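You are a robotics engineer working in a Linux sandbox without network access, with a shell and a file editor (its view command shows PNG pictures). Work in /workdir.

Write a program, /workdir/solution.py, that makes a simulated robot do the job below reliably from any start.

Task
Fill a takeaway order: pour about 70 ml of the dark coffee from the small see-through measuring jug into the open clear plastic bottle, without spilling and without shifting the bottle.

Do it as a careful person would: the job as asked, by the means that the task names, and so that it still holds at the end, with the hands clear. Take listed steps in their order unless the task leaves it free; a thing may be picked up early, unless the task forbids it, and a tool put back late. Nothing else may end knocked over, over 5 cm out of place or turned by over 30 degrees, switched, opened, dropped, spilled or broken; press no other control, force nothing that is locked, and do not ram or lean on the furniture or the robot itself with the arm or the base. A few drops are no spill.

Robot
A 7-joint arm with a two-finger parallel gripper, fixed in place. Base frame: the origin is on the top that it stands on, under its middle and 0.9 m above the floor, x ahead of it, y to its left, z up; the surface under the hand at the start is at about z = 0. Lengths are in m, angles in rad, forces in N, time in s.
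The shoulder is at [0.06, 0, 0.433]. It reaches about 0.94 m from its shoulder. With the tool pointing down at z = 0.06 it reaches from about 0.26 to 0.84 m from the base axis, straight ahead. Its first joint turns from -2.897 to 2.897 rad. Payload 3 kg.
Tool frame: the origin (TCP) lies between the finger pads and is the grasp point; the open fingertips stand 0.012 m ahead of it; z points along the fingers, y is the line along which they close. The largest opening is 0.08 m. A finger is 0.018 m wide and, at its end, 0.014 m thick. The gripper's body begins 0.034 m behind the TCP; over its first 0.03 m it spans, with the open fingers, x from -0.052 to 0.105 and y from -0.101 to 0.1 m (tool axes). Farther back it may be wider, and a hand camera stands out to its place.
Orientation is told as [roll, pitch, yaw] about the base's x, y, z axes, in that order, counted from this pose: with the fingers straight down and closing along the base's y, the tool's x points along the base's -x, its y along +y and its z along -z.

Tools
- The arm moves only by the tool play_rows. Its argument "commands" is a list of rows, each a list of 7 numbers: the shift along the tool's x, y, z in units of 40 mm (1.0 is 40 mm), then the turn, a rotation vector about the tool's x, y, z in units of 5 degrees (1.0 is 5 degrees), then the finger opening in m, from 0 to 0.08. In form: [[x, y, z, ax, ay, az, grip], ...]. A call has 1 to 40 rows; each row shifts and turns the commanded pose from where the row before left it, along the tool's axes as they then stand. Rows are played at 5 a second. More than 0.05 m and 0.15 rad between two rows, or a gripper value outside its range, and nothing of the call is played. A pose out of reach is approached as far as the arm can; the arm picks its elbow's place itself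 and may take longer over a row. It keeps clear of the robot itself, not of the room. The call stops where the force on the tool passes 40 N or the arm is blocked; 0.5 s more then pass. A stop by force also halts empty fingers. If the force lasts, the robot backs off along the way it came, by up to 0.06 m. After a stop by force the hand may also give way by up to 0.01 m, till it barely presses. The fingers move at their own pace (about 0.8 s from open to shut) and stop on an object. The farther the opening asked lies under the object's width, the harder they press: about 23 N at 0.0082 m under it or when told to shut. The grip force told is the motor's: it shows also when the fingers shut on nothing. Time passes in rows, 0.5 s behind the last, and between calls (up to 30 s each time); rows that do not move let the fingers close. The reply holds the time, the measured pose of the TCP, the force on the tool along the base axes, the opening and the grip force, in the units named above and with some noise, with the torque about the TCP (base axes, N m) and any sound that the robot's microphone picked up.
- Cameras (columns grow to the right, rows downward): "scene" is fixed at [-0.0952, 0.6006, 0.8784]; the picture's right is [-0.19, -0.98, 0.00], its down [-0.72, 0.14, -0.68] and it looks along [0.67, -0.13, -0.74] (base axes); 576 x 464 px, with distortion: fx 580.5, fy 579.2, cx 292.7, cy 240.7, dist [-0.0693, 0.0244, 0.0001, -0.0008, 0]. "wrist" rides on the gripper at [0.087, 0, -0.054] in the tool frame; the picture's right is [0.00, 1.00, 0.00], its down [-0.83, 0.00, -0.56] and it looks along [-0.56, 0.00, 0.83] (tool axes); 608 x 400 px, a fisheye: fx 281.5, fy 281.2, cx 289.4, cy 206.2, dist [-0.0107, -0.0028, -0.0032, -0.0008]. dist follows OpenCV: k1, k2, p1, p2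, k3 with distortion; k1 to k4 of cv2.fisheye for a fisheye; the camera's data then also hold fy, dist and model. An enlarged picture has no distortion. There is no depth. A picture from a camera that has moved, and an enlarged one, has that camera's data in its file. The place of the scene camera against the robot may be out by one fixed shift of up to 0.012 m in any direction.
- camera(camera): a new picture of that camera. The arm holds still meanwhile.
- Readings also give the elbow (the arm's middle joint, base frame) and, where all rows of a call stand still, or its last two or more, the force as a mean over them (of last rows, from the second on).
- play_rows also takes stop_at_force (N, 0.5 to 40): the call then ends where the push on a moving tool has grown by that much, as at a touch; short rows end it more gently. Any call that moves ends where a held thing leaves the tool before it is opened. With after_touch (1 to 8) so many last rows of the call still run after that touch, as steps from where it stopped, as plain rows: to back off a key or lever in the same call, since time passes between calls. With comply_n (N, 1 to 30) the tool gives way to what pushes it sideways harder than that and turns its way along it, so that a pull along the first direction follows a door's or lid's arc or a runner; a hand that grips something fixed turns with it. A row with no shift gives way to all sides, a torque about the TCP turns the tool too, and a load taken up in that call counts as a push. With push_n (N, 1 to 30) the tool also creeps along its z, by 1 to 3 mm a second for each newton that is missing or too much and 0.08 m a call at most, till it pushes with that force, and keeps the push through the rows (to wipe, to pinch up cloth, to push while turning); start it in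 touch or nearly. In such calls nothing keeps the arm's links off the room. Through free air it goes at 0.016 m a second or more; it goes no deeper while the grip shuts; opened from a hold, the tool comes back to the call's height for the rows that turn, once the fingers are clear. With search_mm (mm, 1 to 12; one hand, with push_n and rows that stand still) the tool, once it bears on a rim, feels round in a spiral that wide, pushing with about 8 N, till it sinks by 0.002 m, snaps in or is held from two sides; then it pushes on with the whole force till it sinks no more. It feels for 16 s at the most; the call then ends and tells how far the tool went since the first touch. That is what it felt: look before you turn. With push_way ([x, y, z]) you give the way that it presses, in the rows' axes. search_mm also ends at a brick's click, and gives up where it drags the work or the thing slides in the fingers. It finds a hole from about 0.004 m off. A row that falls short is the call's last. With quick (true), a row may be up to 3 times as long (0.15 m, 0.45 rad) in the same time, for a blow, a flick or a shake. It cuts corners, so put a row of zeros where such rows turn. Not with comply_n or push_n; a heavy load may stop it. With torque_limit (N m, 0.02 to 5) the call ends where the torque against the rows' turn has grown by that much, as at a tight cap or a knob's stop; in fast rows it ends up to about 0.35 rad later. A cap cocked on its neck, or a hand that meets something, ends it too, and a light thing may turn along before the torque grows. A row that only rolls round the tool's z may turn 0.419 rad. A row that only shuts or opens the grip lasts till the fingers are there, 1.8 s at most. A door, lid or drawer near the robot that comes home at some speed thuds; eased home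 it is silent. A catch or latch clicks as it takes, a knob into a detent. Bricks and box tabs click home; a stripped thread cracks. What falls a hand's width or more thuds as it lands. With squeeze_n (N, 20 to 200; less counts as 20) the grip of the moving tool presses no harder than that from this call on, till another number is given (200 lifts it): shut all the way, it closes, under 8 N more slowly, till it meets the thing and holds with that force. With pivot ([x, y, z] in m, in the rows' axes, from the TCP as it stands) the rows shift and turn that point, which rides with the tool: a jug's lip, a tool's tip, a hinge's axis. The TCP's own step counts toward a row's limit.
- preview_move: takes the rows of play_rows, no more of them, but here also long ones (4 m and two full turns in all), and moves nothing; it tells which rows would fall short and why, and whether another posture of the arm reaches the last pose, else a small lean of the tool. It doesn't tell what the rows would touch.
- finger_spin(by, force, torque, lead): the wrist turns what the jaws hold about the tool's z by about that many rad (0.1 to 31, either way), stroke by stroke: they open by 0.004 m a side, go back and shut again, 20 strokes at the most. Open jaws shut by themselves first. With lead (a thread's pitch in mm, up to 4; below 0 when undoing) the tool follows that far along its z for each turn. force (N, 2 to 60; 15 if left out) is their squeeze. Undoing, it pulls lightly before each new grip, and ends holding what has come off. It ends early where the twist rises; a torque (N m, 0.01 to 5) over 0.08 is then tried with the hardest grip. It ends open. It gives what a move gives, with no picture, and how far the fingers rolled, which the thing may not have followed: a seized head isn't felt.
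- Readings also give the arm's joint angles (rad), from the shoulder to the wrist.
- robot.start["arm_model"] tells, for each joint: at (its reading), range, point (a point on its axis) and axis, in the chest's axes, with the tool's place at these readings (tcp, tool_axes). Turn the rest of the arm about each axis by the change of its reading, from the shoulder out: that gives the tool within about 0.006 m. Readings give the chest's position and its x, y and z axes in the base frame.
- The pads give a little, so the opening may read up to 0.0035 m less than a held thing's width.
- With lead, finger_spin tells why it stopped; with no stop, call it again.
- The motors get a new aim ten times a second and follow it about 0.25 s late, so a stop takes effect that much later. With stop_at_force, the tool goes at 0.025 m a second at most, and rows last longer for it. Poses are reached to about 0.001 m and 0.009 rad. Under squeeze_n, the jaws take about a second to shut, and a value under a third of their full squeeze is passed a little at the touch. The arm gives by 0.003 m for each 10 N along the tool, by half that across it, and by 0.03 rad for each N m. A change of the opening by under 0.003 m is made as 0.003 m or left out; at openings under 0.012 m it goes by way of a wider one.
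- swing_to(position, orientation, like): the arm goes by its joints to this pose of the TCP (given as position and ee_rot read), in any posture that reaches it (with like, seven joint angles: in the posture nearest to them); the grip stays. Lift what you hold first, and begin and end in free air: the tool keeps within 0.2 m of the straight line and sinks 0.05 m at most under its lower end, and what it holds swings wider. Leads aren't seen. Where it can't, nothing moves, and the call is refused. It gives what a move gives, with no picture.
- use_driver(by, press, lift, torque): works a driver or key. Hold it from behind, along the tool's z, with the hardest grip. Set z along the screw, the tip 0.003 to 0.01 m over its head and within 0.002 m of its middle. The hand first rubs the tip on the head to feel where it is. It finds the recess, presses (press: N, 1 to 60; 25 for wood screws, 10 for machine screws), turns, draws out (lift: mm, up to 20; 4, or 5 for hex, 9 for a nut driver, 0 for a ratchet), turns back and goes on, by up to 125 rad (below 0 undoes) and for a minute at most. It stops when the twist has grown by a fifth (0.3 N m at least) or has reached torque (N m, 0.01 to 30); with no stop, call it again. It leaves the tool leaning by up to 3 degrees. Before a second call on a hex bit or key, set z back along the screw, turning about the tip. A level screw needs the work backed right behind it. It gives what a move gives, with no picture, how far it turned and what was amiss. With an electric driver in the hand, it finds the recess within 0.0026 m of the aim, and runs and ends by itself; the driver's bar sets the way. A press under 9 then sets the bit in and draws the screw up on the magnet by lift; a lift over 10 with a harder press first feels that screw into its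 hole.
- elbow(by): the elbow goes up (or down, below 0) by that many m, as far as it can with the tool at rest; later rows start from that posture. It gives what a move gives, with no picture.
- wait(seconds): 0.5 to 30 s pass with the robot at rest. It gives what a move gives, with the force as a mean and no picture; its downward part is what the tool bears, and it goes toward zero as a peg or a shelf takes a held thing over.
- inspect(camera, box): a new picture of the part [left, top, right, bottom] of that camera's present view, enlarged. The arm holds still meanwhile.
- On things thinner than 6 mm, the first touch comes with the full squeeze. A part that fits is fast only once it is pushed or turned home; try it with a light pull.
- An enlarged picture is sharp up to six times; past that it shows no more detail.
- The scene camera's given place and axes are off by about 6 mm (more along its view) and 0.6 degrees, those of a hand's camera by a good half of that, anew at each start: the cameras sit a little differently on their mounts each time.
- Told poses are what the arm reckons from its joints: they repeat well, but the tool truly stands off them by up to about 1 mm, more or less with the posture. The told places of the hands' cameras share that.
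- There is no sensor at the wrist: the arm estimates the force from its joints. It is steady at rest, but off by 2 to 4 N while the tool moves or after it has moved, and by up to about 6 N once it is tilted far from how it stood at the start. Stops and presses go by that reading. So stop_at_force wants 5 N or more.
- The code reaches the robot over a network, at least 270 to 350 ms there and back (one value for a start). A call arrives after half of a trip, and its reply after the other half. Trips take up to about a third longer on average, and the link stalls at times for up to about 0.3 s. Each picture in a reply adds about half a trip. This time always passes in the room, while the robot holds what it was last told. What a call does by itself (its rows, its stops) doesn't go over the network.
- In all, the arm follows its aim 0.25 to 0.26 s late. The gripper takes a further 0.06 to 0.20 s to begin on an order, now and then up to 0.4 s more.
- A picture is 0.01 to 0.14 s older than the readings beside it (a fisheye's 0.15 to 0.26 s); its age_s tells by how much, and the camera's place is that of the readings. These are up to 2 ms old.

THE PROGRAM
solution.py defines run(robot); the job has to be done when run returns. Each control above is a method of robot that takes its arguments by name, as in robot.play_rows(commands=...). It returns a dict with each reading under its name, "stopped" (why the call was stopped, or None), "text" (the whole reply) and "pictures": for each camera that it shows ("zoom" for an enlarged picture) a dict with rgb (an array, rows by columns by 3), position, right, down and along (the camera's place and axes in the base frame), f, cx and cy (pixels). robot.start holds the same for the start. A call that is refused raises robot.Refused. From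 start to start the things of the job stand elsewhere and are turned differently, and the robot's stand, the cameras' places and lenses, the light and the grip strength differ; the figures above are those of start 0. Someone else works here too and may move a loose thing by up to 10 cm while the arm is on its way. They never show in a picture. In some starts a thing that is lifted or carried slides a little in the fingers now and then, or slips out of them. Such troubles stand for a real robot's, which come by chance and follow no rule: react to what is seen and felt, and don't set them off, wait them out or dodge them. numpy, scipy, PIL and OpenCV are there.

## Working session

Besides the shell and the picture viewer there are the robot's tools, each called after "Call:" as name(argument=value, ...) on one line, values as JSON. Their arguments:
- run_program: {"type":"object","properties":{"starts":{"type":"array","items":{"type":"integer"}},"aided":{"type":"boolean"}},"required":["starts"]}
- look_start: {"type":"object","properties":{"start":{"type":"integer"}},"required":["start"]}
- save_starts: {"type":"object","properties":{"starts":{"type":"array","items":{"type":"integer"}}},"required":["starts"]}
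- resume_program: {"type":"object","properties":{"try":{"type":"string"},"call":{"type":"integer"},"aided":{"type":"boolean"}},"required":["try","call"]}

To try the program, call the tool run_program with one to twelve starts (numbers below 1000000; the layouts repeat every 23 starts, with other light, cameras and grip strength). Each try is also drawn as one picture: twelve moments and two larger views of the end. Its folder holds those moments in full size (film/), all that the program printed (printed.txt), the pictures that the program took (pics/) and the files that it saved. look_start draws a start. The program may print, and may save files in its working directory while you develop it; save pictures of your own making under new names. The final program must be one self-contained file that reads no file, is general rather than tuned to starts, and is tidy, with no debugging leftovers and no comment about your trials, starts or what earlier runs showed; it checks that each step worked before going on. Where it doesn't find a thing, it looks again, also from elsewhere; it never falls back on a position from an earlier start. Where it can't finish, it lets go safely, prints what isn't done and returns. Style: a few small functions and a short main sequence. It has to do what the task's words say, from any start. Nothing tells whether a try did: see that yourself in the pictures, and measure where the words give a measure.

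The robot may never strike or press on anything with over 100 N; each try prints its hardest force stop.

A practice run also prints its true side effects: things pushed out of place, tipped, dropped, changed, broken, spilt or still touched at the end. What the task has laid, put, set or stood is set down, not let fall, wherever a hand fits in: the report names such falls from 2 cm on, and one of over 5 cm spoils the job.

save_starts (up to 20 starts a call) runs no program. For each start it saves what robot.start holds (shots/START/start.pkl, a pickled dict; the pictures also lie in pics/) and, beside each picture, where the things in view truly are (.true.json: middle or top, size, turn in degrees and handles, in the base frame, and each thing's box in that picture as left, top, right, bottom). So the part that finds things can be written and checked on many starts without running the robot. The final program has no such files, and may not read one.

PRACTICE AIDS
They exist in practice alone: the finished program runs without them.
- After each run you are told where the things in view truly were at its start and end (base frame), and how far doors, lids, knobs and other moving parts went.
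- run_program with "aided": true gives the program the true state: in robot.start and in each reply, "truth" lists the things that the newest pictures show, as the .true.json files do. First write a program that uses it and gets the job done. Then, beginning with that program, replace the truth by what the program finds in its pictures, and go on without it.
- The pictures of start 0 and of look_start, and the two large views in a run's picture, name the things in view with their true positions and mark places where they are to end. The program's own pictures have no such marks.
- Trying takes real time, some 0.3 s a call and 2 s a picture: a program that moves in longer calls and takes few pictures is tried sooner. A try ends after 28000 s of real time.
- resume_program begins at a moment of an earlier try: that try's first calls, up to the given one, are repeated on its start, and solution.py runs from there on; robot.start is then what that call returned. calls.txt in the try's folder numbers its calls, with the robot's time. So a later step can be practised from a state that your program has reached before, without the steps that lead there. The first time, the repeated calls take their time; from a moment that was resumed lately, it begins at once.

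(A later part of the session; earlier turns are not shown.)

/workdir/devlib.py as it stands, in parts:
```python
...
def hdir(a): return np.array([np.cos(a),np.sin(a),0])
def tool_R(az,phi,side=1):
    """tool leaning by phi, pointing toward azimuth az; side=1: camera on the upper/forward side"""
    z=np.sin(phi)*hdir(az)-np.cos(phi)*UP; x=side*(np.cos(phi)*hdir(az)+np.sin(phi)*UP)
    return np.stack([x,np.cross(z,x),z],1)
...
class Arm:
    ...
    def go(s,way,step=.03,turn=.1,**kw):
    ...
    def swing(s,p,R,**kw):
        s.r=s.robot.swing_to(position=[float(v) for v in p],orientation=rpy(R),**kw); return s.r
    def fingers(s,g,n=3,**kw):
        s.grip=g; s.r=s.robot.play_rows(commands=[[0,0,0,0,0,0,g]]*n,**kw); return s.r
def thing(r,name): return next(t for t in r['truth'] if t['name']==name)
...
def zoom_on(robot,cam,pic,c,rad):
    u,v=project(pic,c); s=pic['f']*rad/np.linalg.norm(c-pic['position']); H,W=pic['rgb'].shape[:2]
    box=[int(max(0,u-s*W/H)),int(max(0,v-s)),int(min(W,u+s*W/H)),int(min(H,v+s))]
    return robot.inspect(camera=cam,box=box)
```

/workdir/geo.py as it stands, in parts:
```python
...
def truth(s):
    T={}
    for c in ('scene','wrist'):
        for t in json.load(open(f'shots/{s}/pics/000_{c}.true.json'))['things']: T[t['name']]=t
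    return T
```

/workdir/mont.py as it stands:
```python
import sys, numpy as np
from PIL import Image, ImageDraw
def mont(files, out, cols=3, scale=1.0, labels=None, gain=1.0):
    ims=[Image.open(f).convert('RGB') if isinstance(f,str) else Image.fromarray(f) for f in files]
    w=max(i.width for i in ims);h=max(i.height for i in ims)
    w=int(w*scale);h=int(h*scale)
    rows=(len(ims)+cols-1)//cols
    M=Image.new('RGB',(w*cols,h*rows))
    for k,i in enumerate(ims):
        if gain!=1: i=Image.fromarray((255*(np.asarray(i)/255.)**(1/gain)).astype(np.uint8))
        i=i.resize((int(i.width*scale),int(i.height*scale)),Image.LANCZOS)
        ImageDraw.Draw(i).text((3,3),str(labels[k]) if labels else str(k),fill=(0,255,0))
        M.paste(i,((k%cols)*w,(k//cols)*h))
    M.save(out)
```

View /workdir/viz/a.png

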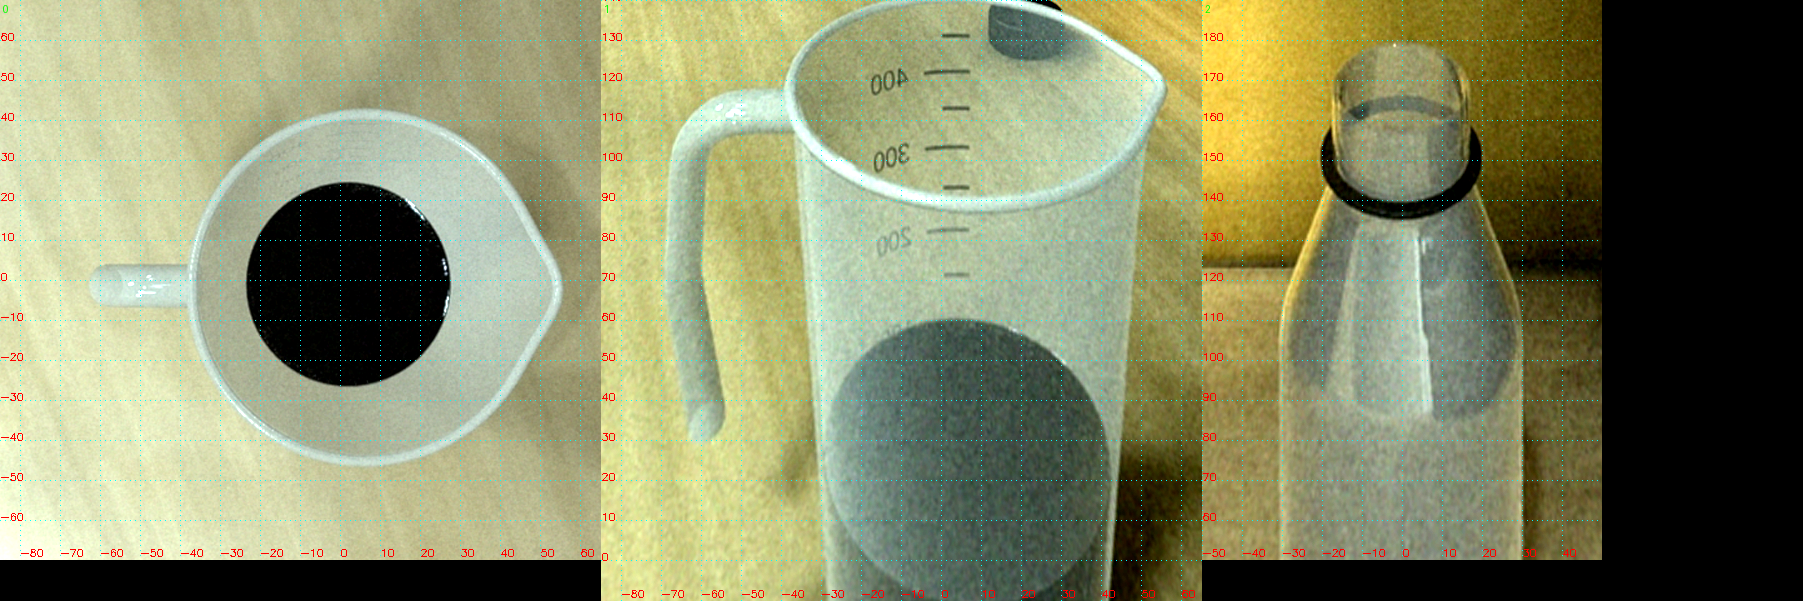

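```bash
cd /workdir; cat > exp.py <<'E'
def jugR(az,t):
    return Rot.from_euler('z',az).as_matrix()@Rot.from_euler('y',t).as_matrix()
def run(robot):
    arm=Arm(robot); st=robot.start
    j=thing(st,'measuring jug'); b=thing(st,'takeaway bottle')
    az=np.radians(j['yaw'])+np.pi
    J=np.array(j['centre'])*[1,1,0]+.016*hdir(az); B=np.array(b['centre'])*[1,1,0]
    phi=np.radians(45)
    G=np.array([-.066,0,.105]); LIP=np.array([.048,0,.121])
    Rg=tool_R(0,phi); Rj=jugR(az,0)
    pg=J+Rj@G; R=Rj@Rg
    def tool(lip,a,t):
        Rj=jugR(a,t); return lip+Rj@(G-LIP),Rj@Rg
    def show(tag):
        r=robot.wait(seconds=1.5); arm.r=r
        t=thing(r,'measuring jug')
        print(tag,r['time_s'],r['mean force'],r['torque'],r['grip_width'],r['finger_force'],r['ee_rot'],{k:v for k,v in t.items() if k not in('size','name')},r.get('sound'))
    arm.grip=.035
    arm.go([(pg-.06*R[:,2]+[0,0,.15],R),(pg-.06*R[:,2],R)])
    robot.camera(camera='wrist')
    arm.go([(pg,R)],.015); show('open')
    robot.camera(camera='wrist')
    arm.fingers(0,6); show('shut')
    robot.camera(camera='wrist')
    arm.go([(pg+[0,0,.02],R)],.005); show('lifted')
    robot.camera(camera='wrist')
    arm.go([(pg+[0,0,.1],R)],.01); show('up')
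    a=0.
    lip=B+[-.008,0,.168+.02]
    arm.go([tool(lip+[-.02,0,.02],a,0)],.015,.06); show('near')
    sp=st['pictures']['scene']
    for t in (30,50,60,63,66,69,72,75,78,60,0):
        arm.go([tool(lip if t>30 else lip+[-.02,0,.02],a,np.radians(t))],.01,.04 if t<=50 else .015); 
        if t>=50:
            robot.camera(camera='wrist')
            zoom_on(robot,'scene',sp,B+[-.03,0,.12],.13)
        show(t)
    arm.go([(pg+[0,0,.1],R)],.015,.06); show('up')
    arm.go([(pg+[0,0,.02],R)],.01); show('lifted')
    robot.camera(camera='wrist')
    arm.go([(pg,R)],.005); show('down')
    arm.fingers(.035,5)
    arm.go([(pg-.06*R[:,2],R),(pg-.06*R[:,2]+[0,0,.15],R)])
    robot.camera(camera='wrist')
    zoom_on(robot,'scene',sp,B+[0,0,.08],.1)
E
cat devlib.py exp.py > solution.py
```

```text
(no output)
```

Call:
run_program(starts=[13], aided=true)

```text
start 13: the program ran to its end; ended at 124 s after 66 calls; force stops 0; side effects: none; picture: runs/005_start13/film.png
truly, at the start (base frame, m): measuring jug middle [0.138, 0.582, 0.061], turned 159.0 degrees; takeaway bottle middle [0.505, 0.502, 0.084], turned -3.0 degrees; waffle iron lid middle [0.361, 0.182, 0.227], turned to -0.0 degrees (shut 0.0, open 86.0); butter lump middle [0.547, 0.179, 0.31], turned -90.0 degrees; steel dish middle [0.552, 0.202, 0.3], turned -90.0 degrees; pastry brush middle [0.587, 0.243, 0.319], turned 12.0 degrees; waffle iron middle [0.392, 0.182, 0.14], turned -90.0 degrees; waffle heat dial middle [0.182, 0.281, 0.064], turned to 0.0 degrees (shut 0.0, open 210.0)
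truly, at the end (base frame, m): measuring jug middle [0.135, 0.585, 0.061], turned 159.0 degrees; takeaway bottle middle [0.505, 0.502, 0.084], turned -3.0 degrees; bottle cap middle [0.29, 0.79, 0.008], turned -90.0 degrees; waffle heat dial middle [0.182, 0.281, 0.064], turned to 0.0 degrees (shut 0.0, open 210.0)
truly, parts that move: waffle iron lid turns from 0 (shut) to 86 (open) degrees: -0 at the start, -0 to -0 on the way, -0 at the end; waffle heat dial turns from 0 (shut) to 210 (open) degrees: 0 at the start, 0 to 0 on the way, 0 at the end; blender speed dial turns from 0 (shut) to 120 (open) degrees: 0 at the start, 0 to 0 on the way, 0 at the end
, 0.305], 'handles': [[0.416, 0.502, 0.286]]} None
75 79.4 [0.24, 1.66, 1.09] [-0.33, 0.13, -0.16] 0.0096 33.9 [0.0, -0.522, -3.14] {'centre': [0.42, 0.503, 0.235], 'yaw': -179.0, 'tilt': 77, 'foot_top_z': [0.165, 0.306], 'handles': [[0.421, 0.502, 0.29]]} None
78 84.4 [0.07, 1.53, 1.0] [-0.36, 0.04, -0.16] 0.0095 34.3 [-0.002, -0.573, -3.14] {'centre': [0.422, 0.502, 0.24], 'yaw': -179.0, 'tilt': 80, 'foot_top_z': [0.172, 0.308], 'handles': [[0.426, 0.502, 0.294]]} None
60 92.9 [-0.15, -0.73, -0.09] [-0.02, -0.1, -0.23] 0.0095 33.8 [-0.002, -0.264, 3.14] {'centre': [0.41, 0.502, 0.214], 'yaw': -180.0, 'tilt': 62, 'foot_top_z': [0.134, 0.295], 'handles': [[0.397, 0.502, 0.267]]} None
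0 101.5 [1.32, 1.16, -0.31] [0.08, 0.03, 0.0] 0.0095 33.4 [-0.005, 0.785, 3.136] {'centre': [0.411, 0.503, 0.146], 'yaw': -180.0, 'tilt': 3, 'foot_top_z': [0.082, 0.21], 'handles': [[0.359, 0.503, 0.161]]} None
up 108.7 [0.47, 2.27, 0.38] [0.03, -0.01, -0.1] 0.0094 33.9 [0.003, 0.785, 2.778] {'centre': [0.131, 0.583, 0.155], 'yaw': 159.0, 'tilt': 7, 'foot_top_z': [0.087, 0.223], 'handles': [[0.084, 0.601, 0.174]]} None
lifted 113.5 [1.23, -0.1, 0.43] [0.04, -0.02, -0.11] 0.0094 33.7 [0.003, 0.785, 2.778] {'centre': [0.133, 0.584, 0.077], 'yaw': 159.0, 'tilt': 7, 'foot_top_z': [0.009, 0.144], 'handles': [[0.085, 0.603, 0.096]]} None
short 0.0034077674968611806 0.01077544735587352 time_s: 115.9
position: [0.0906, 0.602, 0.1076]
ee_rot: [0.0, 0.796, 2.777]
force: [0.4, 1.6, 6.2]
torque: [0.1, -0.19, -0.1]
grip_width: 0.0095
finger_force: 34.3
joint angles: [1.412, 0.955, 0.363, 1.569, -1.005, 1.363, -0.487]
elbow: [0.0791, 0.3029, 0.5532]
joints allow a turn about the tool's z of: [3.142, -3.142]
chest position: [-0.0, -0.0001, 0.4329]
chest axes: [[1.0, 0.0, 0.0], [0.0, 1.0, 0.0001], [0.0, -0.0001, 1.0]]
down 118.3 [0.56, 1.72, 6.09] [0.1, -0.18, -0.12] 0.0094 33.5 [0.0, 0.796, 2.777] {'centre': [0.135, 0.585, 0.062], 'yaw': 159.0, 'tilt': 2, 'foot_top_z': [0.0, 0.125], 'handles': [[0.087, 0.604, 0.077]]} None
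short 0.0038274659228770195 0.010579240665425736 time_s: 123.1
position: [0.0544, 0.6131, 0.2956]
ee_rot: [-0.002, 0.775, 2.775]
force: [0.2, -0.1, 0.5]
torque: [0.0, -0.15, 0.05]
grip_width: 0.0354
finger_force: 0.1
joint angles: [1.405, 0.651, 0.466, 1.585, -0.86, 1.581, -0.642]
elbow: [0.0649, 0.2529, 0.6401]
joints allow a turn about the tool's z of: [2.793, -3.142]
chest position: [-0.0, -0.0001, 0.4329]
chest axes: [[1.0, 0.0, 0.0], [0.0, 1.0, 0.0], [0.0, 0.0, 1.0]]
```

```bash
cd /workdir; grep -E "centre" runs/005_start13/printed.txt | cut -c1-220; ls runs/005_start13/pics/*.png | xargs -n1 basename | tr '\n' ' '; python3 -c "
from mont import *
import glob
f=sorted(glob.glob('runs/005_start13/pics/*wrist.png'))[2:]
f=[f[i] for i in (1,2,3,5,6,7,8,10,12)]
mont(f,'viz/a.png',3,0.9,gain=1.5,labels=[x[-13:] for x in f])
f=sorted(glob.glob('runs/005_start13/pics/*zoom.png'))
f=[f[i] for i in (2,3,4,5,7,9)]
mont(f,'viz/b.png',3,0.9,gain=1.5,labels=[x[-13:] for x in f])"
```

```text
open 12.2 [-0.58, -1.0, 0.22] [0.1, -0.13, 0.15] 0.0351 0.0 [0.002, 0.785, 2.773] {'centre': [0.138, 0.582, 0.061], 'yaw': 159.0, 'tilt': 0, 'foot_top_z': [0.0, 0.122], 'handles': [[0.089, 0.601, 0.074]]} None
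shut 17.6 [-0.6, -0.83, 0.2] [0.12, -0.14, 0.17] 0.0097 33.6 [0.0, 0.785, 2.773] {'centre': [0.138, 0.582, 0.061], 'yaw': 159.0, 'tilt': 0, 'foot_top_z': [0.0, 0.122], 'handles': [[0.089, 0.6, 0.074]]} None
lifted 22.2 [0.44, 0.73, -1.96] [0.09, 0.06, -0.2] 0.0097 33.9 [0.007, 0.791, 2.779] {'centre': [0.138, 0.582, 0.081], 'yaw': 159.0, 'tilt': 0, 'foot_top_z': [0.02, 0.143], 'handles': [[0.089, 0.601, 0.094]]} None
up 27.7 [1.44, -0.62, -0.55] [0.18, 0.03, 0.05] 0.0097 34.0 [-0.007, 0.78, 2.77] {'centre': [0.138, 0.582, 0.161], 'yaw': 159.0, 'tilt': 0, 'foot_top_z': [0.099, 0.222], 'handles': [[0.088, 0.601, 0.174]]} None
near 35.0 [0.66, 0.32, -1.99] [0.08, 0.03, 0.03] 0.0097 34.0 [0.0, 0.787, 3.14] {'centre': [0.411, 0.503, 0.147], 'yaw': -180.0, 'tilt': 2, 'foot_top_z': [0.083, 0.21], 'handles': [[0.359, 0.503, 0.162]]} None
30 41.0 [1.83, 0.79, -0.73] [-0.19, 0.13, -0.06] 0.0097 33.7 [-0.002, 0.256, -3.138] {'centre': [0.388, 0.503, 0.187], 'yaw': -180.0, 'tilt': 33, 'foot_top_z': [0.104, 0.271], 'handles': [[0.351, 0.503, 0.227]]} None
50 47.1 [-0.93, 0.09, 0.25] [0.0, -0.16, -0.24] 0.0097 34.5 [0.002, -0.083, -3.142] {'centre': [0.407, 0.502, 0.199], 'yaw': -180.0, 'tilt': 52, 'foot_top_z': [0.115, 0.283], 'handles': [[0.385, 0.502, 0.249]]} None
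60 53.8 [0.63, 0.31, -1.04] [-0.14, 0.02, -0.16] 0.0097 34.2 [0.004, -0.258, 3.138] {'centre': [0.409, 0.501, 0.214], 'yaw': 180.0, 'tilt': 62, 'foot_top_z': [0.134, 0.295], 'handles': [[0.396, 0.501, 0.267]]} None
63 58.9 [0.41, -0.7, -1.0] [-0.08, 0.0, -0.14] 0.0097 33.9 [-0.005, -0.316, -3.141] {'centre': [0.412, 0.503, 0.219], 'yaw': -179.0, 'tilt': 66, 'foot_top_z': [0.14, 0.298], 'handles': [[0.402, 0.502, 0.272]]} None
66 64.1 [-0.49, 0.48, -1.02] [-0.27, -0.12, -0.21] 0.0097 34.5 [0.002, -0.366, 3.14] {'centre': [0.413, 0.502, 0.223], 'yaw': 180.0, 'tilt': 68, 'foot_top_z': [0.146, 0.3], 'handles': [[0.406, 0.502, 0.277]]} None
69 69.2 [-0.08, 0.86, -0.02] [-0.27, 0.08, -0.23] 0.0097 34.2 [0.002, -0.422, 3.142] {'centre': [0.415, 0.502, 0.228], 'yaw': -180.0, 'tilt': 72, 'foot_top_z': [0.153, 0.303], 'handles': [[0.411, 0.502, 0.282]]} None
72 74.3 [0.04, 1.19, 0.34] [-0.4, 0.11, -0.23] 0.0096 33.6 [0.002, -0.471, 3.142] {'centre': [0.418, 0.502, 0.232], 'yaw': -180.0, 'tilt': 74, 'foot_top_z': [0.159, 0.305], 'handles': [[0.416, 0.502, 0.286]]} None
75 79.4 [0.24, 1.66, 1.09] [-0.33, 0.13, -0.16] 0.0096 33.9 [0.0, -0.522, -3.14] {'centre': [0.42, 0.503, 0.235], 'yaw': -179.0, 'tilt': 77, 'foot_top_z': [0.165, 0.306], 'handles': [[0.421, 0.502, 0.29]]} None
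78 84.4 [0.07, 1.53, 1.0] [-0.36, 0.04, -0.16] 0.0095 34.3 [-0.002, -0.573, -3.14] {'centre': [0.422, 0.502, 0.24], 'yaw': -179.0, 'tilt': 80, 'foot_top_z': [0.172, 0.308], 'handles': [[0.426, 0.502, 0.294]]} None
60 92.9 [-0.15, -0.73, -0.09] [-0.02, -0.1, -0.23] 0.0095 33.8 [-0.002, -0.264, 3.14] {'centre': [0.41, 0.502, 0.214], 'yaw': -180.0, 'tilt': 62, 'foot_top_z': [0.134, 0.295], 'handles': [[0.397, 0.502, 0.267]]} None
0 101.5 [1.32, 1.16, -0.31] [0.08, 0.03, 0.0] 0.0095 33.4 [-0.005, 0.785, 3.136] {'centre': [0.411, 0.503, 0.146], 'yaw': -180.0, 'tilt': 3, 'foot_top_z': [0.082, 0.21], 'handles': [[0.359, 0.503, 0.161]]} None
up 108.7 [0.47, 2.27, 0.38] [0.03, -0.01, -0.1] 0.0094 33.9 [0.003, 0.785, 2.778] {'centre': [0.131, 0.583, 0.155], 'yaw': 159.0, 'tilt': 7, 'foot_top_z': [0.087, 0.223], 'handles': [[0.084, 0.601, 0.174]]} None
lifted 113.5 [1.23, -0.1, 0.43] [0.04, -0.02, -0.11] 0.0094 33.7 [0.003, 0.785, 2.778] {'centre': [0.133, 0.584, 0.077], 'yaw': 159.0, 'tilt': 7, 'foot_top_z': [0.009, 0.144], 'handles': [[0.085, 0.603, 0.096]]} None
down 118.3 [0.56, 1.72, 6.09] [0.1, -0.18, -0.12] 0.0094 33.5 [0.0, 0.796, 2.777] {'centre': [0.135, 0.585, 0.062], 'yaw': 159.0, 'tilt': 2, 'foot_top_z': [0.0, 0.125], 'handles': [[0.087, 0.604, 0.077]]} None
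000_scene.png 000_wrist.png 003_wrist.png 006_wrist.png 011_wrist.png 014_wrist.png 025_wrist.png 027_zoom.png 031_wrist.png 032_zoom.png 036_wrist.png 037_zoom.png 041_wrist.png 042_zoom.png 046_wrist.png 047_zoom.png 051_wrist.png 052_zoom.png 056_wrist.png 057_zoom.png 061_wrist.png 062_zoom.png 066_wrist.png 067_zoom.png 078_wrist.png 084_wrist.png 085_zoom.png 
```

View /workdir/viz/a.png

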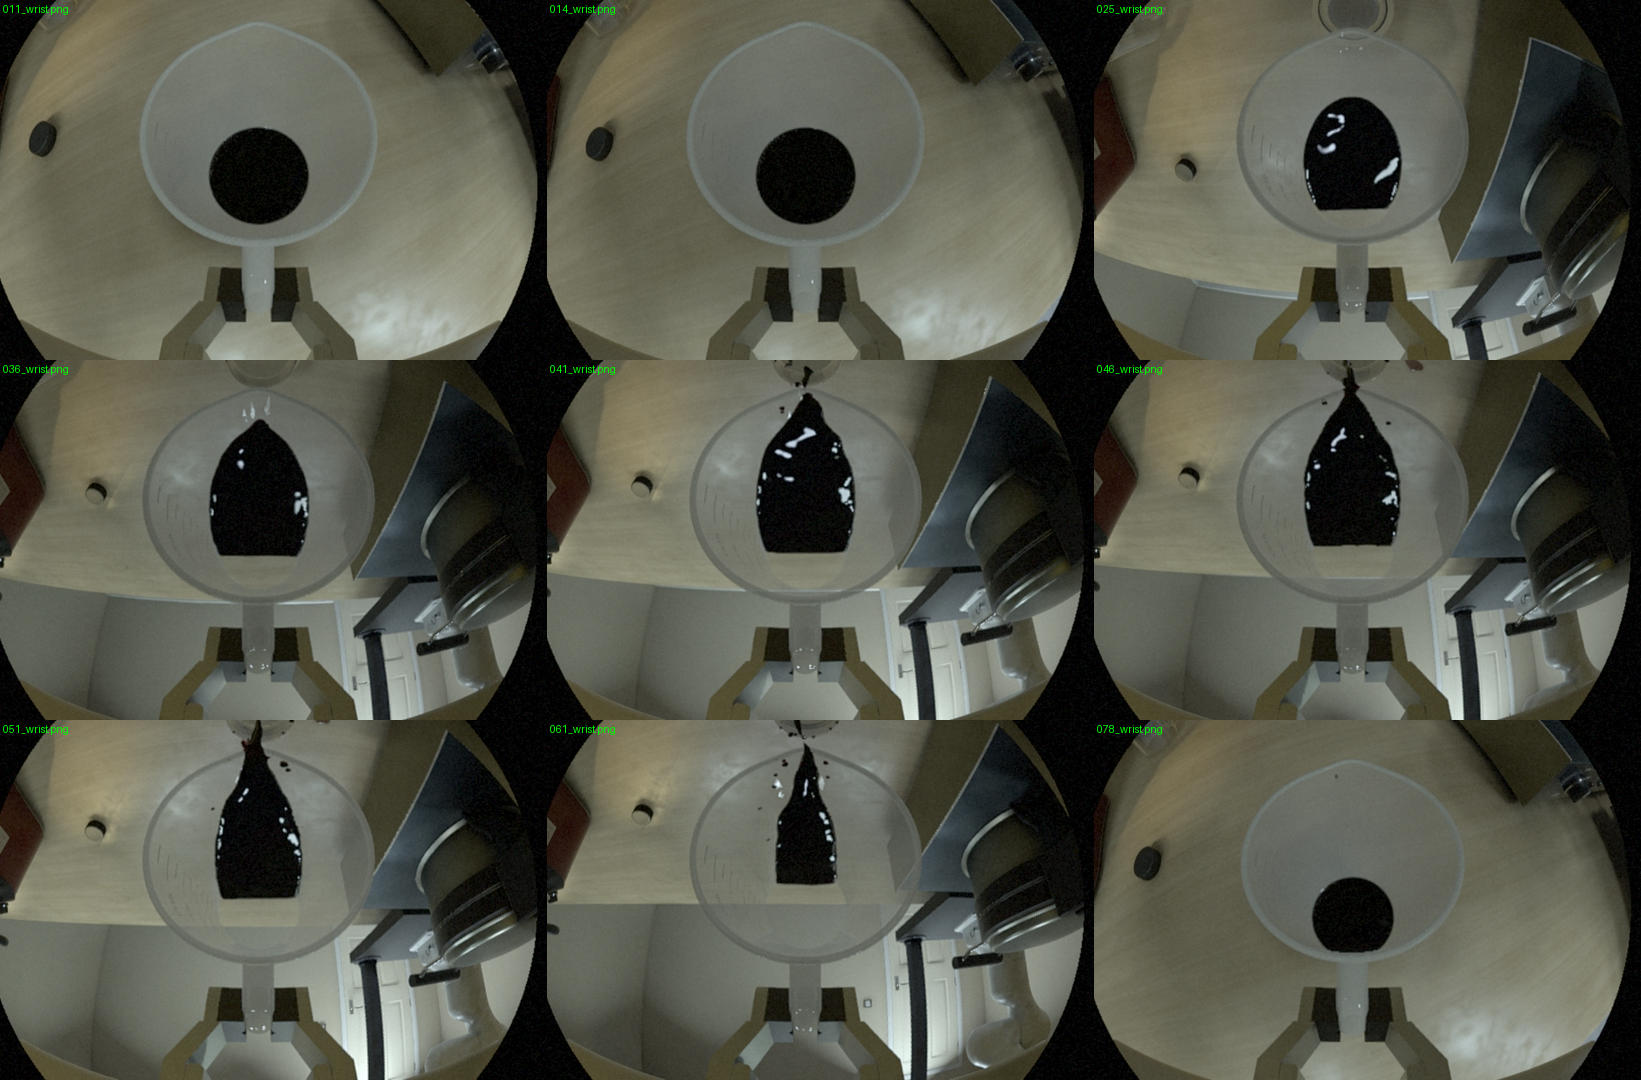

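View /workdir/viz/b.png

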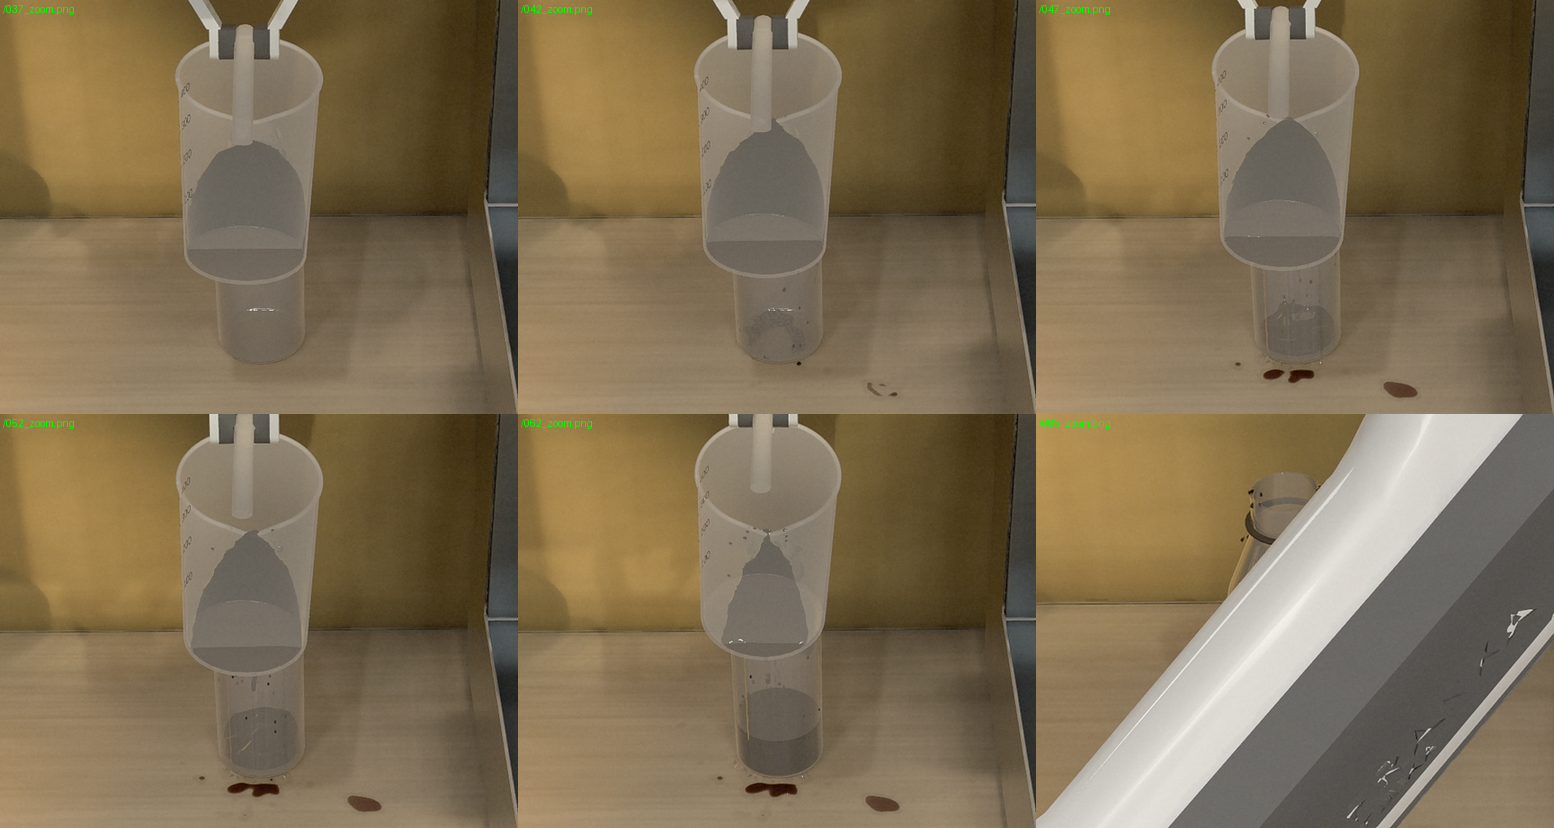

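```bash
cd /workdir; ls -la --time-style=full-iso runs/005_start13/ runs/004_start13 | head -20; cat runs/005_start13/calls.txt | head -12 | cut -c1-200; python3 -c "
from geo import *
print([truth(s)['measuring jug']['foot_top_z'] for s in range(23)])
import pickle
for s in (0,1,7,30,25):
    st=pickle.load(open(f'shots/{s}/start.pkl','rb')); w=st['pictures']['wrist']; print(s,w['rgb'].shape,w['f'],w['cx'],w['cy'],w['dist'],w['position']-st['position'],w['along'],st['ee_rot'],st['joint angles'],st['chest position'],st['pictures']['scene']['rgb'].shape, st['arm_model']['range'])
for s in range(40):
    st=pickle.load(open(f'shots/{s}/start.pkl','rb')); w=st['pictures']['scene']; T=truth(s)
    aim=w['position']-w['along']*w['position'][2]/w['along'][2]
    az=lambda p:round(np.degrees(np.arctan2(p[1],p[0]-.06))); rr=lambda p:round(np.hypot(p[1],p[0]-.06),2)
    print(s,'aim',az(aim),rr(aim),'J',az(T['measuring jug']['centre']),rr(T['measuring jug']['centre']),'B',az(T['takeaway bottle']['centre']),rr(T['takeaway bottle']['centre']),'tcp',az(st['position']),rr(st['position']),np.round(w['position'],2))
"
```

```text
runs/004_start13:
total 1016
drwxr-xr-x 4 agent agent    4096 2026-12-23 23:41:43.919943158 +0000 .
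drwxr-xr-x 6 agent agent    4096 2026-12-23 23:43:00.379946383 +0000 ..
-rw-r--r-- 1 agent agent     572 1970-01-01 00:00:00.000000000 +0000 calls.txt
drwxr-xr-x 2 agent agent    4096 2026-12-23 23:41:43.915943158 +0000 film
-rw-r--r-- 1 agent agent 1006440 1970-01-01 00:00:00.000000000 +0000 film.png
drwxr-xr-x 2 agent agent    4096 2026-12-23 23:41:33.290881691 +0000 pics
-rw-r--r-- 1 agent agent    2855 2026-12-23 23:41:33.303942710 +0000 printed.txt
-rw-r--r-- 1 agent agent    4182 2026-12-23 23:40:31.802061641 +0000 solution.py

runs/005_start13/:
total 1184
drwxr-xr-x 4 agent agent    4096 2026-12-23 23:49:20.843962430 +0000 .
drwxr-xr-x 6 agent agent    4096 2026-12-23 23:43:00.379946383 +0000 ..
-rw-r--r-- 1 agent agent    1160 1970-01-01 00:00:00.000000000 +0000 calls.txt
drwxr-xr-x 2 agent agent    4096 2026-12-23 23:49:20.803962429 +0000 film
-rw-r--r-- 1 agent agent 1175215 1970-01-01 00:00:00.000000000 +0000 film.png
drwxr-xr-x 2 agent agent    4096 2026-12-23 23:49:06.495587818 +0000 pics
-rw-r--r-- 1 agent agent    5009 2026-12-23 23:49:03.921222747 +0000 printed.txt
1 7.5 s play_rows
2 7.8 s camera
3 9.9 s play_rows
4 12.2 s wait
5 12.6 s camera
6 15.2 s play_rows
7 17.6 s wait
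8 18.0 s camera
9 19.8 s play_rows
10 22.2 s wait
11 22.5 s camera
12 25.4 s play_rows
[[0.0, 0.122], [0.0, 0.122], [0.0, 0.122], [0.0, 0.122], [0.0, 0.122], [0.0, 0.122], [0.0, 0.122], [0.0, 0.122], [0.0, 0.122], [0.0, 0.122], [0.0, 0.122], [0.0, 0.122], [0.0, 0.122], [0.0, 0.122], [0.0, 0.122], [0.0, 0.122], [0.0, 0.122], [0.0, 0.122], [0.0, 0.122], [0.0, 0.122], [0.0, 0.122], [0.0, 0.122], [0.0, 0.122]]
0 (400, 608, 3) 281.5 289.4 206.2 [-0.0107 -0.0028 -0.0032 -0.0008] [-0.0866  0.0006  0.0534] [ 0.564  -0.0009 -0.8258] [0.001, -0.002, -0.002] [1.037, -0.611, 0.023, 2.653, 0.014, 1.098, 1.051] [0.0001, -0.0003, 0.4331] (464, 576, 3) [[-2.86234, 2.86234], [-1.72788, 1.72788], [-2.86234, 2.86234], [0.10472, 3.03687], [-2.86234, 2.86234], [-0.57596, 3.12414], [-3.64774, 2.07694]]
1 (400, 608, 3) 281.5 289.4 206.2 [-0.0107 -0.0028 -0.0032 -0.0008] [-0.0865  0.0004  0.0535] [ 0.5619 -0.001  -0.8272] [0.0, 0.0, 0.0] [0.428, -0.583, 0.023, 2.562, 0.014, 1.162, 0.442] [-0.0001, -0.0001, 0.433] (464, 576, 3) [[-2.86234, 2.86234], [-1.72788, 1.72788], [-2.86234, 2.86234], [0.10472, 3.03687], [-2.86234, 2.86234], [-0.57596, 3.12414], [-3.64774, 2.07694]]
7 (400, 608, 3) 281.5 289.4 206.2 [-0.0107 -0.0028 -0.0032 -0.0008] [-0.0871  0.      0.0532] [ 0.5624  0.     -0.8268] [0.0, 0.0, 0.0] [-0.045, -0.538, -0.026, 2.562, -0.014, 1.117, -0.061] [0.0001, -0.0001, 0.4329] (464, 576, 3) [[-2.86234, 2.86234], [-1.72788, 1.72788], [-2.86234, 2.86234], [0.10472, 3.03687], [-2.86234, 2.86234], [-0.57596, 3.12414], [-3.64774, 2.07694]]
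30 (400, 608, 3) 281.5 289.4 206.2 [-0.0107 -0.0028 -0.0032 -0.0008] [-0.0873  0.0002  0.0534] [ 5.625e-01 -1.000e-04 -8.268e-01] [0.0, 0.0, 0.0] [0.051, -0.365, 0.049, 2.464, 0.019, 1.042, 0.086] [-0.0, -0.0001, 0.433] (464, 576, 3) [[-2.86234, 2.86234], [-1.72788, 1.72788], [-2.86234, 2.86234], [0.10472, 3.03687], [-2.86234, 2.86234], [-0.57596, 3.12414], [-3.64774, 2.07694]]
25 (400, 608, 3) 281.5 289.4 206.2 [-0.0107 -0.0028 -0.0032 -0.0008] [-0.087  -0.0006  0.053 ] [ 0.5647 -0.     -0.8254] [0.002, -0.002, 0.0] [1.021, -0.609, 0.014, 2.702, 0.007, 1.047, 1.028] [0.0001, -0.0001, 0.4329] (464, 576, 3) [[-2.86234, 2.86234], [-1.72788, 1.72788], [-2.86234, 2.86234], [0.10472, 3.03687], [-2.86234, 2.86234], [-0.57596, 3.12414], [-3.64774, 2.07694]]
0 aim 35 0.78 J 67 0.85 B 55 0.79 tcp 61 0.35 [-0.1   0.6   0.88]
1 aim 32 1.03 J 63 0.68 B 73 0.77 tcp 26 0.37 [-0.37  0.34  0.69]
2 aim 37 0.72 J 66 0.57 B 78 0.78 tcp 73 0.44 [-0.34  0.74  0.72]
3 aim 41 0.82 J 47 0.6 B 76 0.62 tcp 89 0.45 [-0.27  0.32  0.73]
4 aim 85 0.83 J 77 0.6 B 55 0.66 tcp 72 0.38 [ 0.46 -0.01  0.77]
5 aim 50 0.33 J 48 0.62 B 80 0.71 tcp 19 0.48 [0.19 0.99 0.89]
6 aim 35 0.66 J 66 0.69 B 63 0.86 tcp 97 0.48 [-0.45  1.02  1.09]
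7 aim 6 0.76 J 21 0.59 B 34 0.8 tcp -4 0.38 [0.17 0.46 0.91]
8 aim 45 0.6 J 62 0.59 B 82 0.64 tcp 47 0.44 [-0.24  0.6   0.82]
9 aim 38 0.75 J 75 0.62 B 61 0.73 tcp 53 0.39 [-0.24  0.47  0.81]
10 aim 75 0.25 J 54 0.58 B 83 0.7 tcp 117 0.43 [0.09 1.06 0.87]
11 aim 41 0.57 J 48 0.63 B 79 0.66 tcp 80 0.45 [-0.25  0.71  0.72]
12 aim 25 0.31 J 82 0.62 B 70 0.63 tcp 54 0.5 [-0.19  1.31  0.84]
13 aim 36 0.78 J 82 0.59 B 48 0.67 tcp 40 0.41 [-0.35  0.47  0.72]
14 aim 46 0.71 J 79 0.58 B 62 0.81 tcp 62 0.51 [-0.19  0.55  0.9 ]
15 aim 33 0.42 J 47 0.63 B 79 0.54 tcp 95 0.45 [-0.44  0.92  0.95]
16 aim 29 0.82 J 48 0.65 B 74 0.6 tcp 35 0.43 [-0.32  0.5   0.64]
17 aim 79 0.28 J 54 0.51 B 68 0.67 tcp 99 0.44 [0.46 0.83 0.87]
18 aim 33 0.42 J 64 0.6 B 50 0.65 tcp 67 0.45 [0.19 0.86 0.84]
19 aim 12 0.44 J 74 0.59 B 44 0.65 tcp 77 0.47 [-0.04  0.96  0.68]
20 aim 45 0.51 J 77 0.5 B 81 0.81 tcp 111 0.5 [-0.4   0.96  0.79]
21 aim 49 0.56 J 75 0.51 B 78 0.68 tcp 72 0.44 [-0.26  0.59  0.85]
22 aim 39 0.38 J 75 0.56 B 47 0.79 tcp 29 0.43 [0.47 0.96 0.88]
23 aim 34 0.7 J 67 0.85 B 55 0.79 tcp 28 0.36 [-0.1   0.63  0.9 ]
24 aim 34 0.97 J 63 0.68 B 73 0.77 tcp 33 0.47 [-0.35  0.46  0.74]
25 aim 54 0.81 J 66 0.57 B 78 0.78 tcp 59 0.35 [-0.17  0.36  0.89]
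26 aim 45 0.39 J 47 0.6 B 76 0.62 tcp 69 0.41 [-0.02  0.78  0.85]
27 aim 35 0.18 J 77 0.6 B 55 0.66 tcp 71 0.51 [0.4  1.03 0.74]
28 aim 46 0.71 J 48 0.62 B 80 0.71 tcp 37 0.45 [-0.26  0.53  0.81]
29 aim 41 0.82 J 66 0.69 B 63 0.86 tcp 53 0.45 [-0.11  0.6   0.86]
30 aim 6 0.77 J 21 0.59 B 34 0.8 tcp 6 0.43 [0.23 0.59 0.86]
31 aim 41 0.61 J 62 0.59 B 82 0.64 tcp 62 0.38 [-0.29  0.62  0.76]
32 aim 32 0.54 J 75 0.62 B 61 0.73 tcp 82 0.47 [-0.15  0.89  0.74]
33 aim 53 0.31 J 54 0.58 B 83 0.7 tcp 40 0.39 [0.1  1.03 0.8 ]
34 aim 33 0.31 J 48 0.63 B 79 0.66 tcp 49 0.44 [0.08 1.   0.76]
35 aim 26 0.63 J 82 0.62 B 70 0.63 tcp 50 0.42 [-0.37  0.76  0.65]
36 aim 26 0.44 J 82 0.59 B 48 0.67 tcp 76 0.51 [-0.31  1.14  0.94]
37 aim 40 0.58 J 79 0.58 B 62 0.81 tcp 35 0.51 [-0.08  0.82  0.92]
38 aim 39 0.4 J 47 0.63 B 79 0.54 tcp 68 0.42 [-0.2   0.66  0.81]
39 aim 47 0.41 J 48 0.65 B 74 0.6 tcp 67 0.49 [-0.06  0.79  0.82]
```

```bash
cd /workdir; cat > exp.py <<'E'
def run(robot):
    arm=Arm(robot); st=robot.start
    known={t['name']:t for t in st['truth']}
    def watch(r):
        for t in r.get('truth',[]):
            k=known.get(t['name'])
            if k and np.linalg.norm(np.subtract(k['centre'],t['centre']))>.003: print('MOVED',r.get('time_s'),k,t,r.get('position'))
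            known[t['name']]=t
    S=np.array([.06,0,0])
    azof=lambda p:np.arctan2(p[1],p[0]-.06)
    C=lambda n:np.array(known[n]['centre'])
    def zooms(cam,pic):
        watch(zoom_on(robot,cam,pic,C('measuring jug')+[0,0,.02],.1))
        watch(zoom_on(robot,cam,pic,C('takeaway bottle')+[0,0,.05],.07))
    zooms('scene',st['pictures']['scene'])
    mid=(azof(C('measuring jug'))+azof(C('takeaway bottle')))/2
    def look(z):
        r=robot.camera(camera='wrist'); watch(r)
        if z: zooms('wrist',r['pictures']['wrist'])
    a0=azof(st['position'])
    inner=lambda a:(S+.42*hdir(a)+[0,0,.45],tool_R(a,0,-1))
    watch(arm.go([inner(a) for a in np.linspace(a0,mid,4)[1:]],.04,.13)); print(arm.r['joint angles']); look(1)
    outer=lambda a:(S+.45*hdir(a)+[0,0,.43],tool_R(a,np.radians(52)))
    try:
        a=mid+np.radians(40)
        watch(arm.swing(*outer(a),like=[a,-.5,0,2.3,0,.5,-3.14]))
    except robot.Refused as e: print(e)
    for d in (40,20,0,-20,-40):
        watch(arm.go([outer(mid+np.radians(d))],.04,.13)); print(arm.r['joint angles'],arm.r['position'],arm.r['ee_rot']); look(abs(d)==20)
    print('T',{k:(v['centre'],v.get('yaw')) for k,v in known.items() if 'jug' in k or 'takeaway' in k})
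E
cat devlib.py exp.py > solution.py
```

```text
(no output)
```

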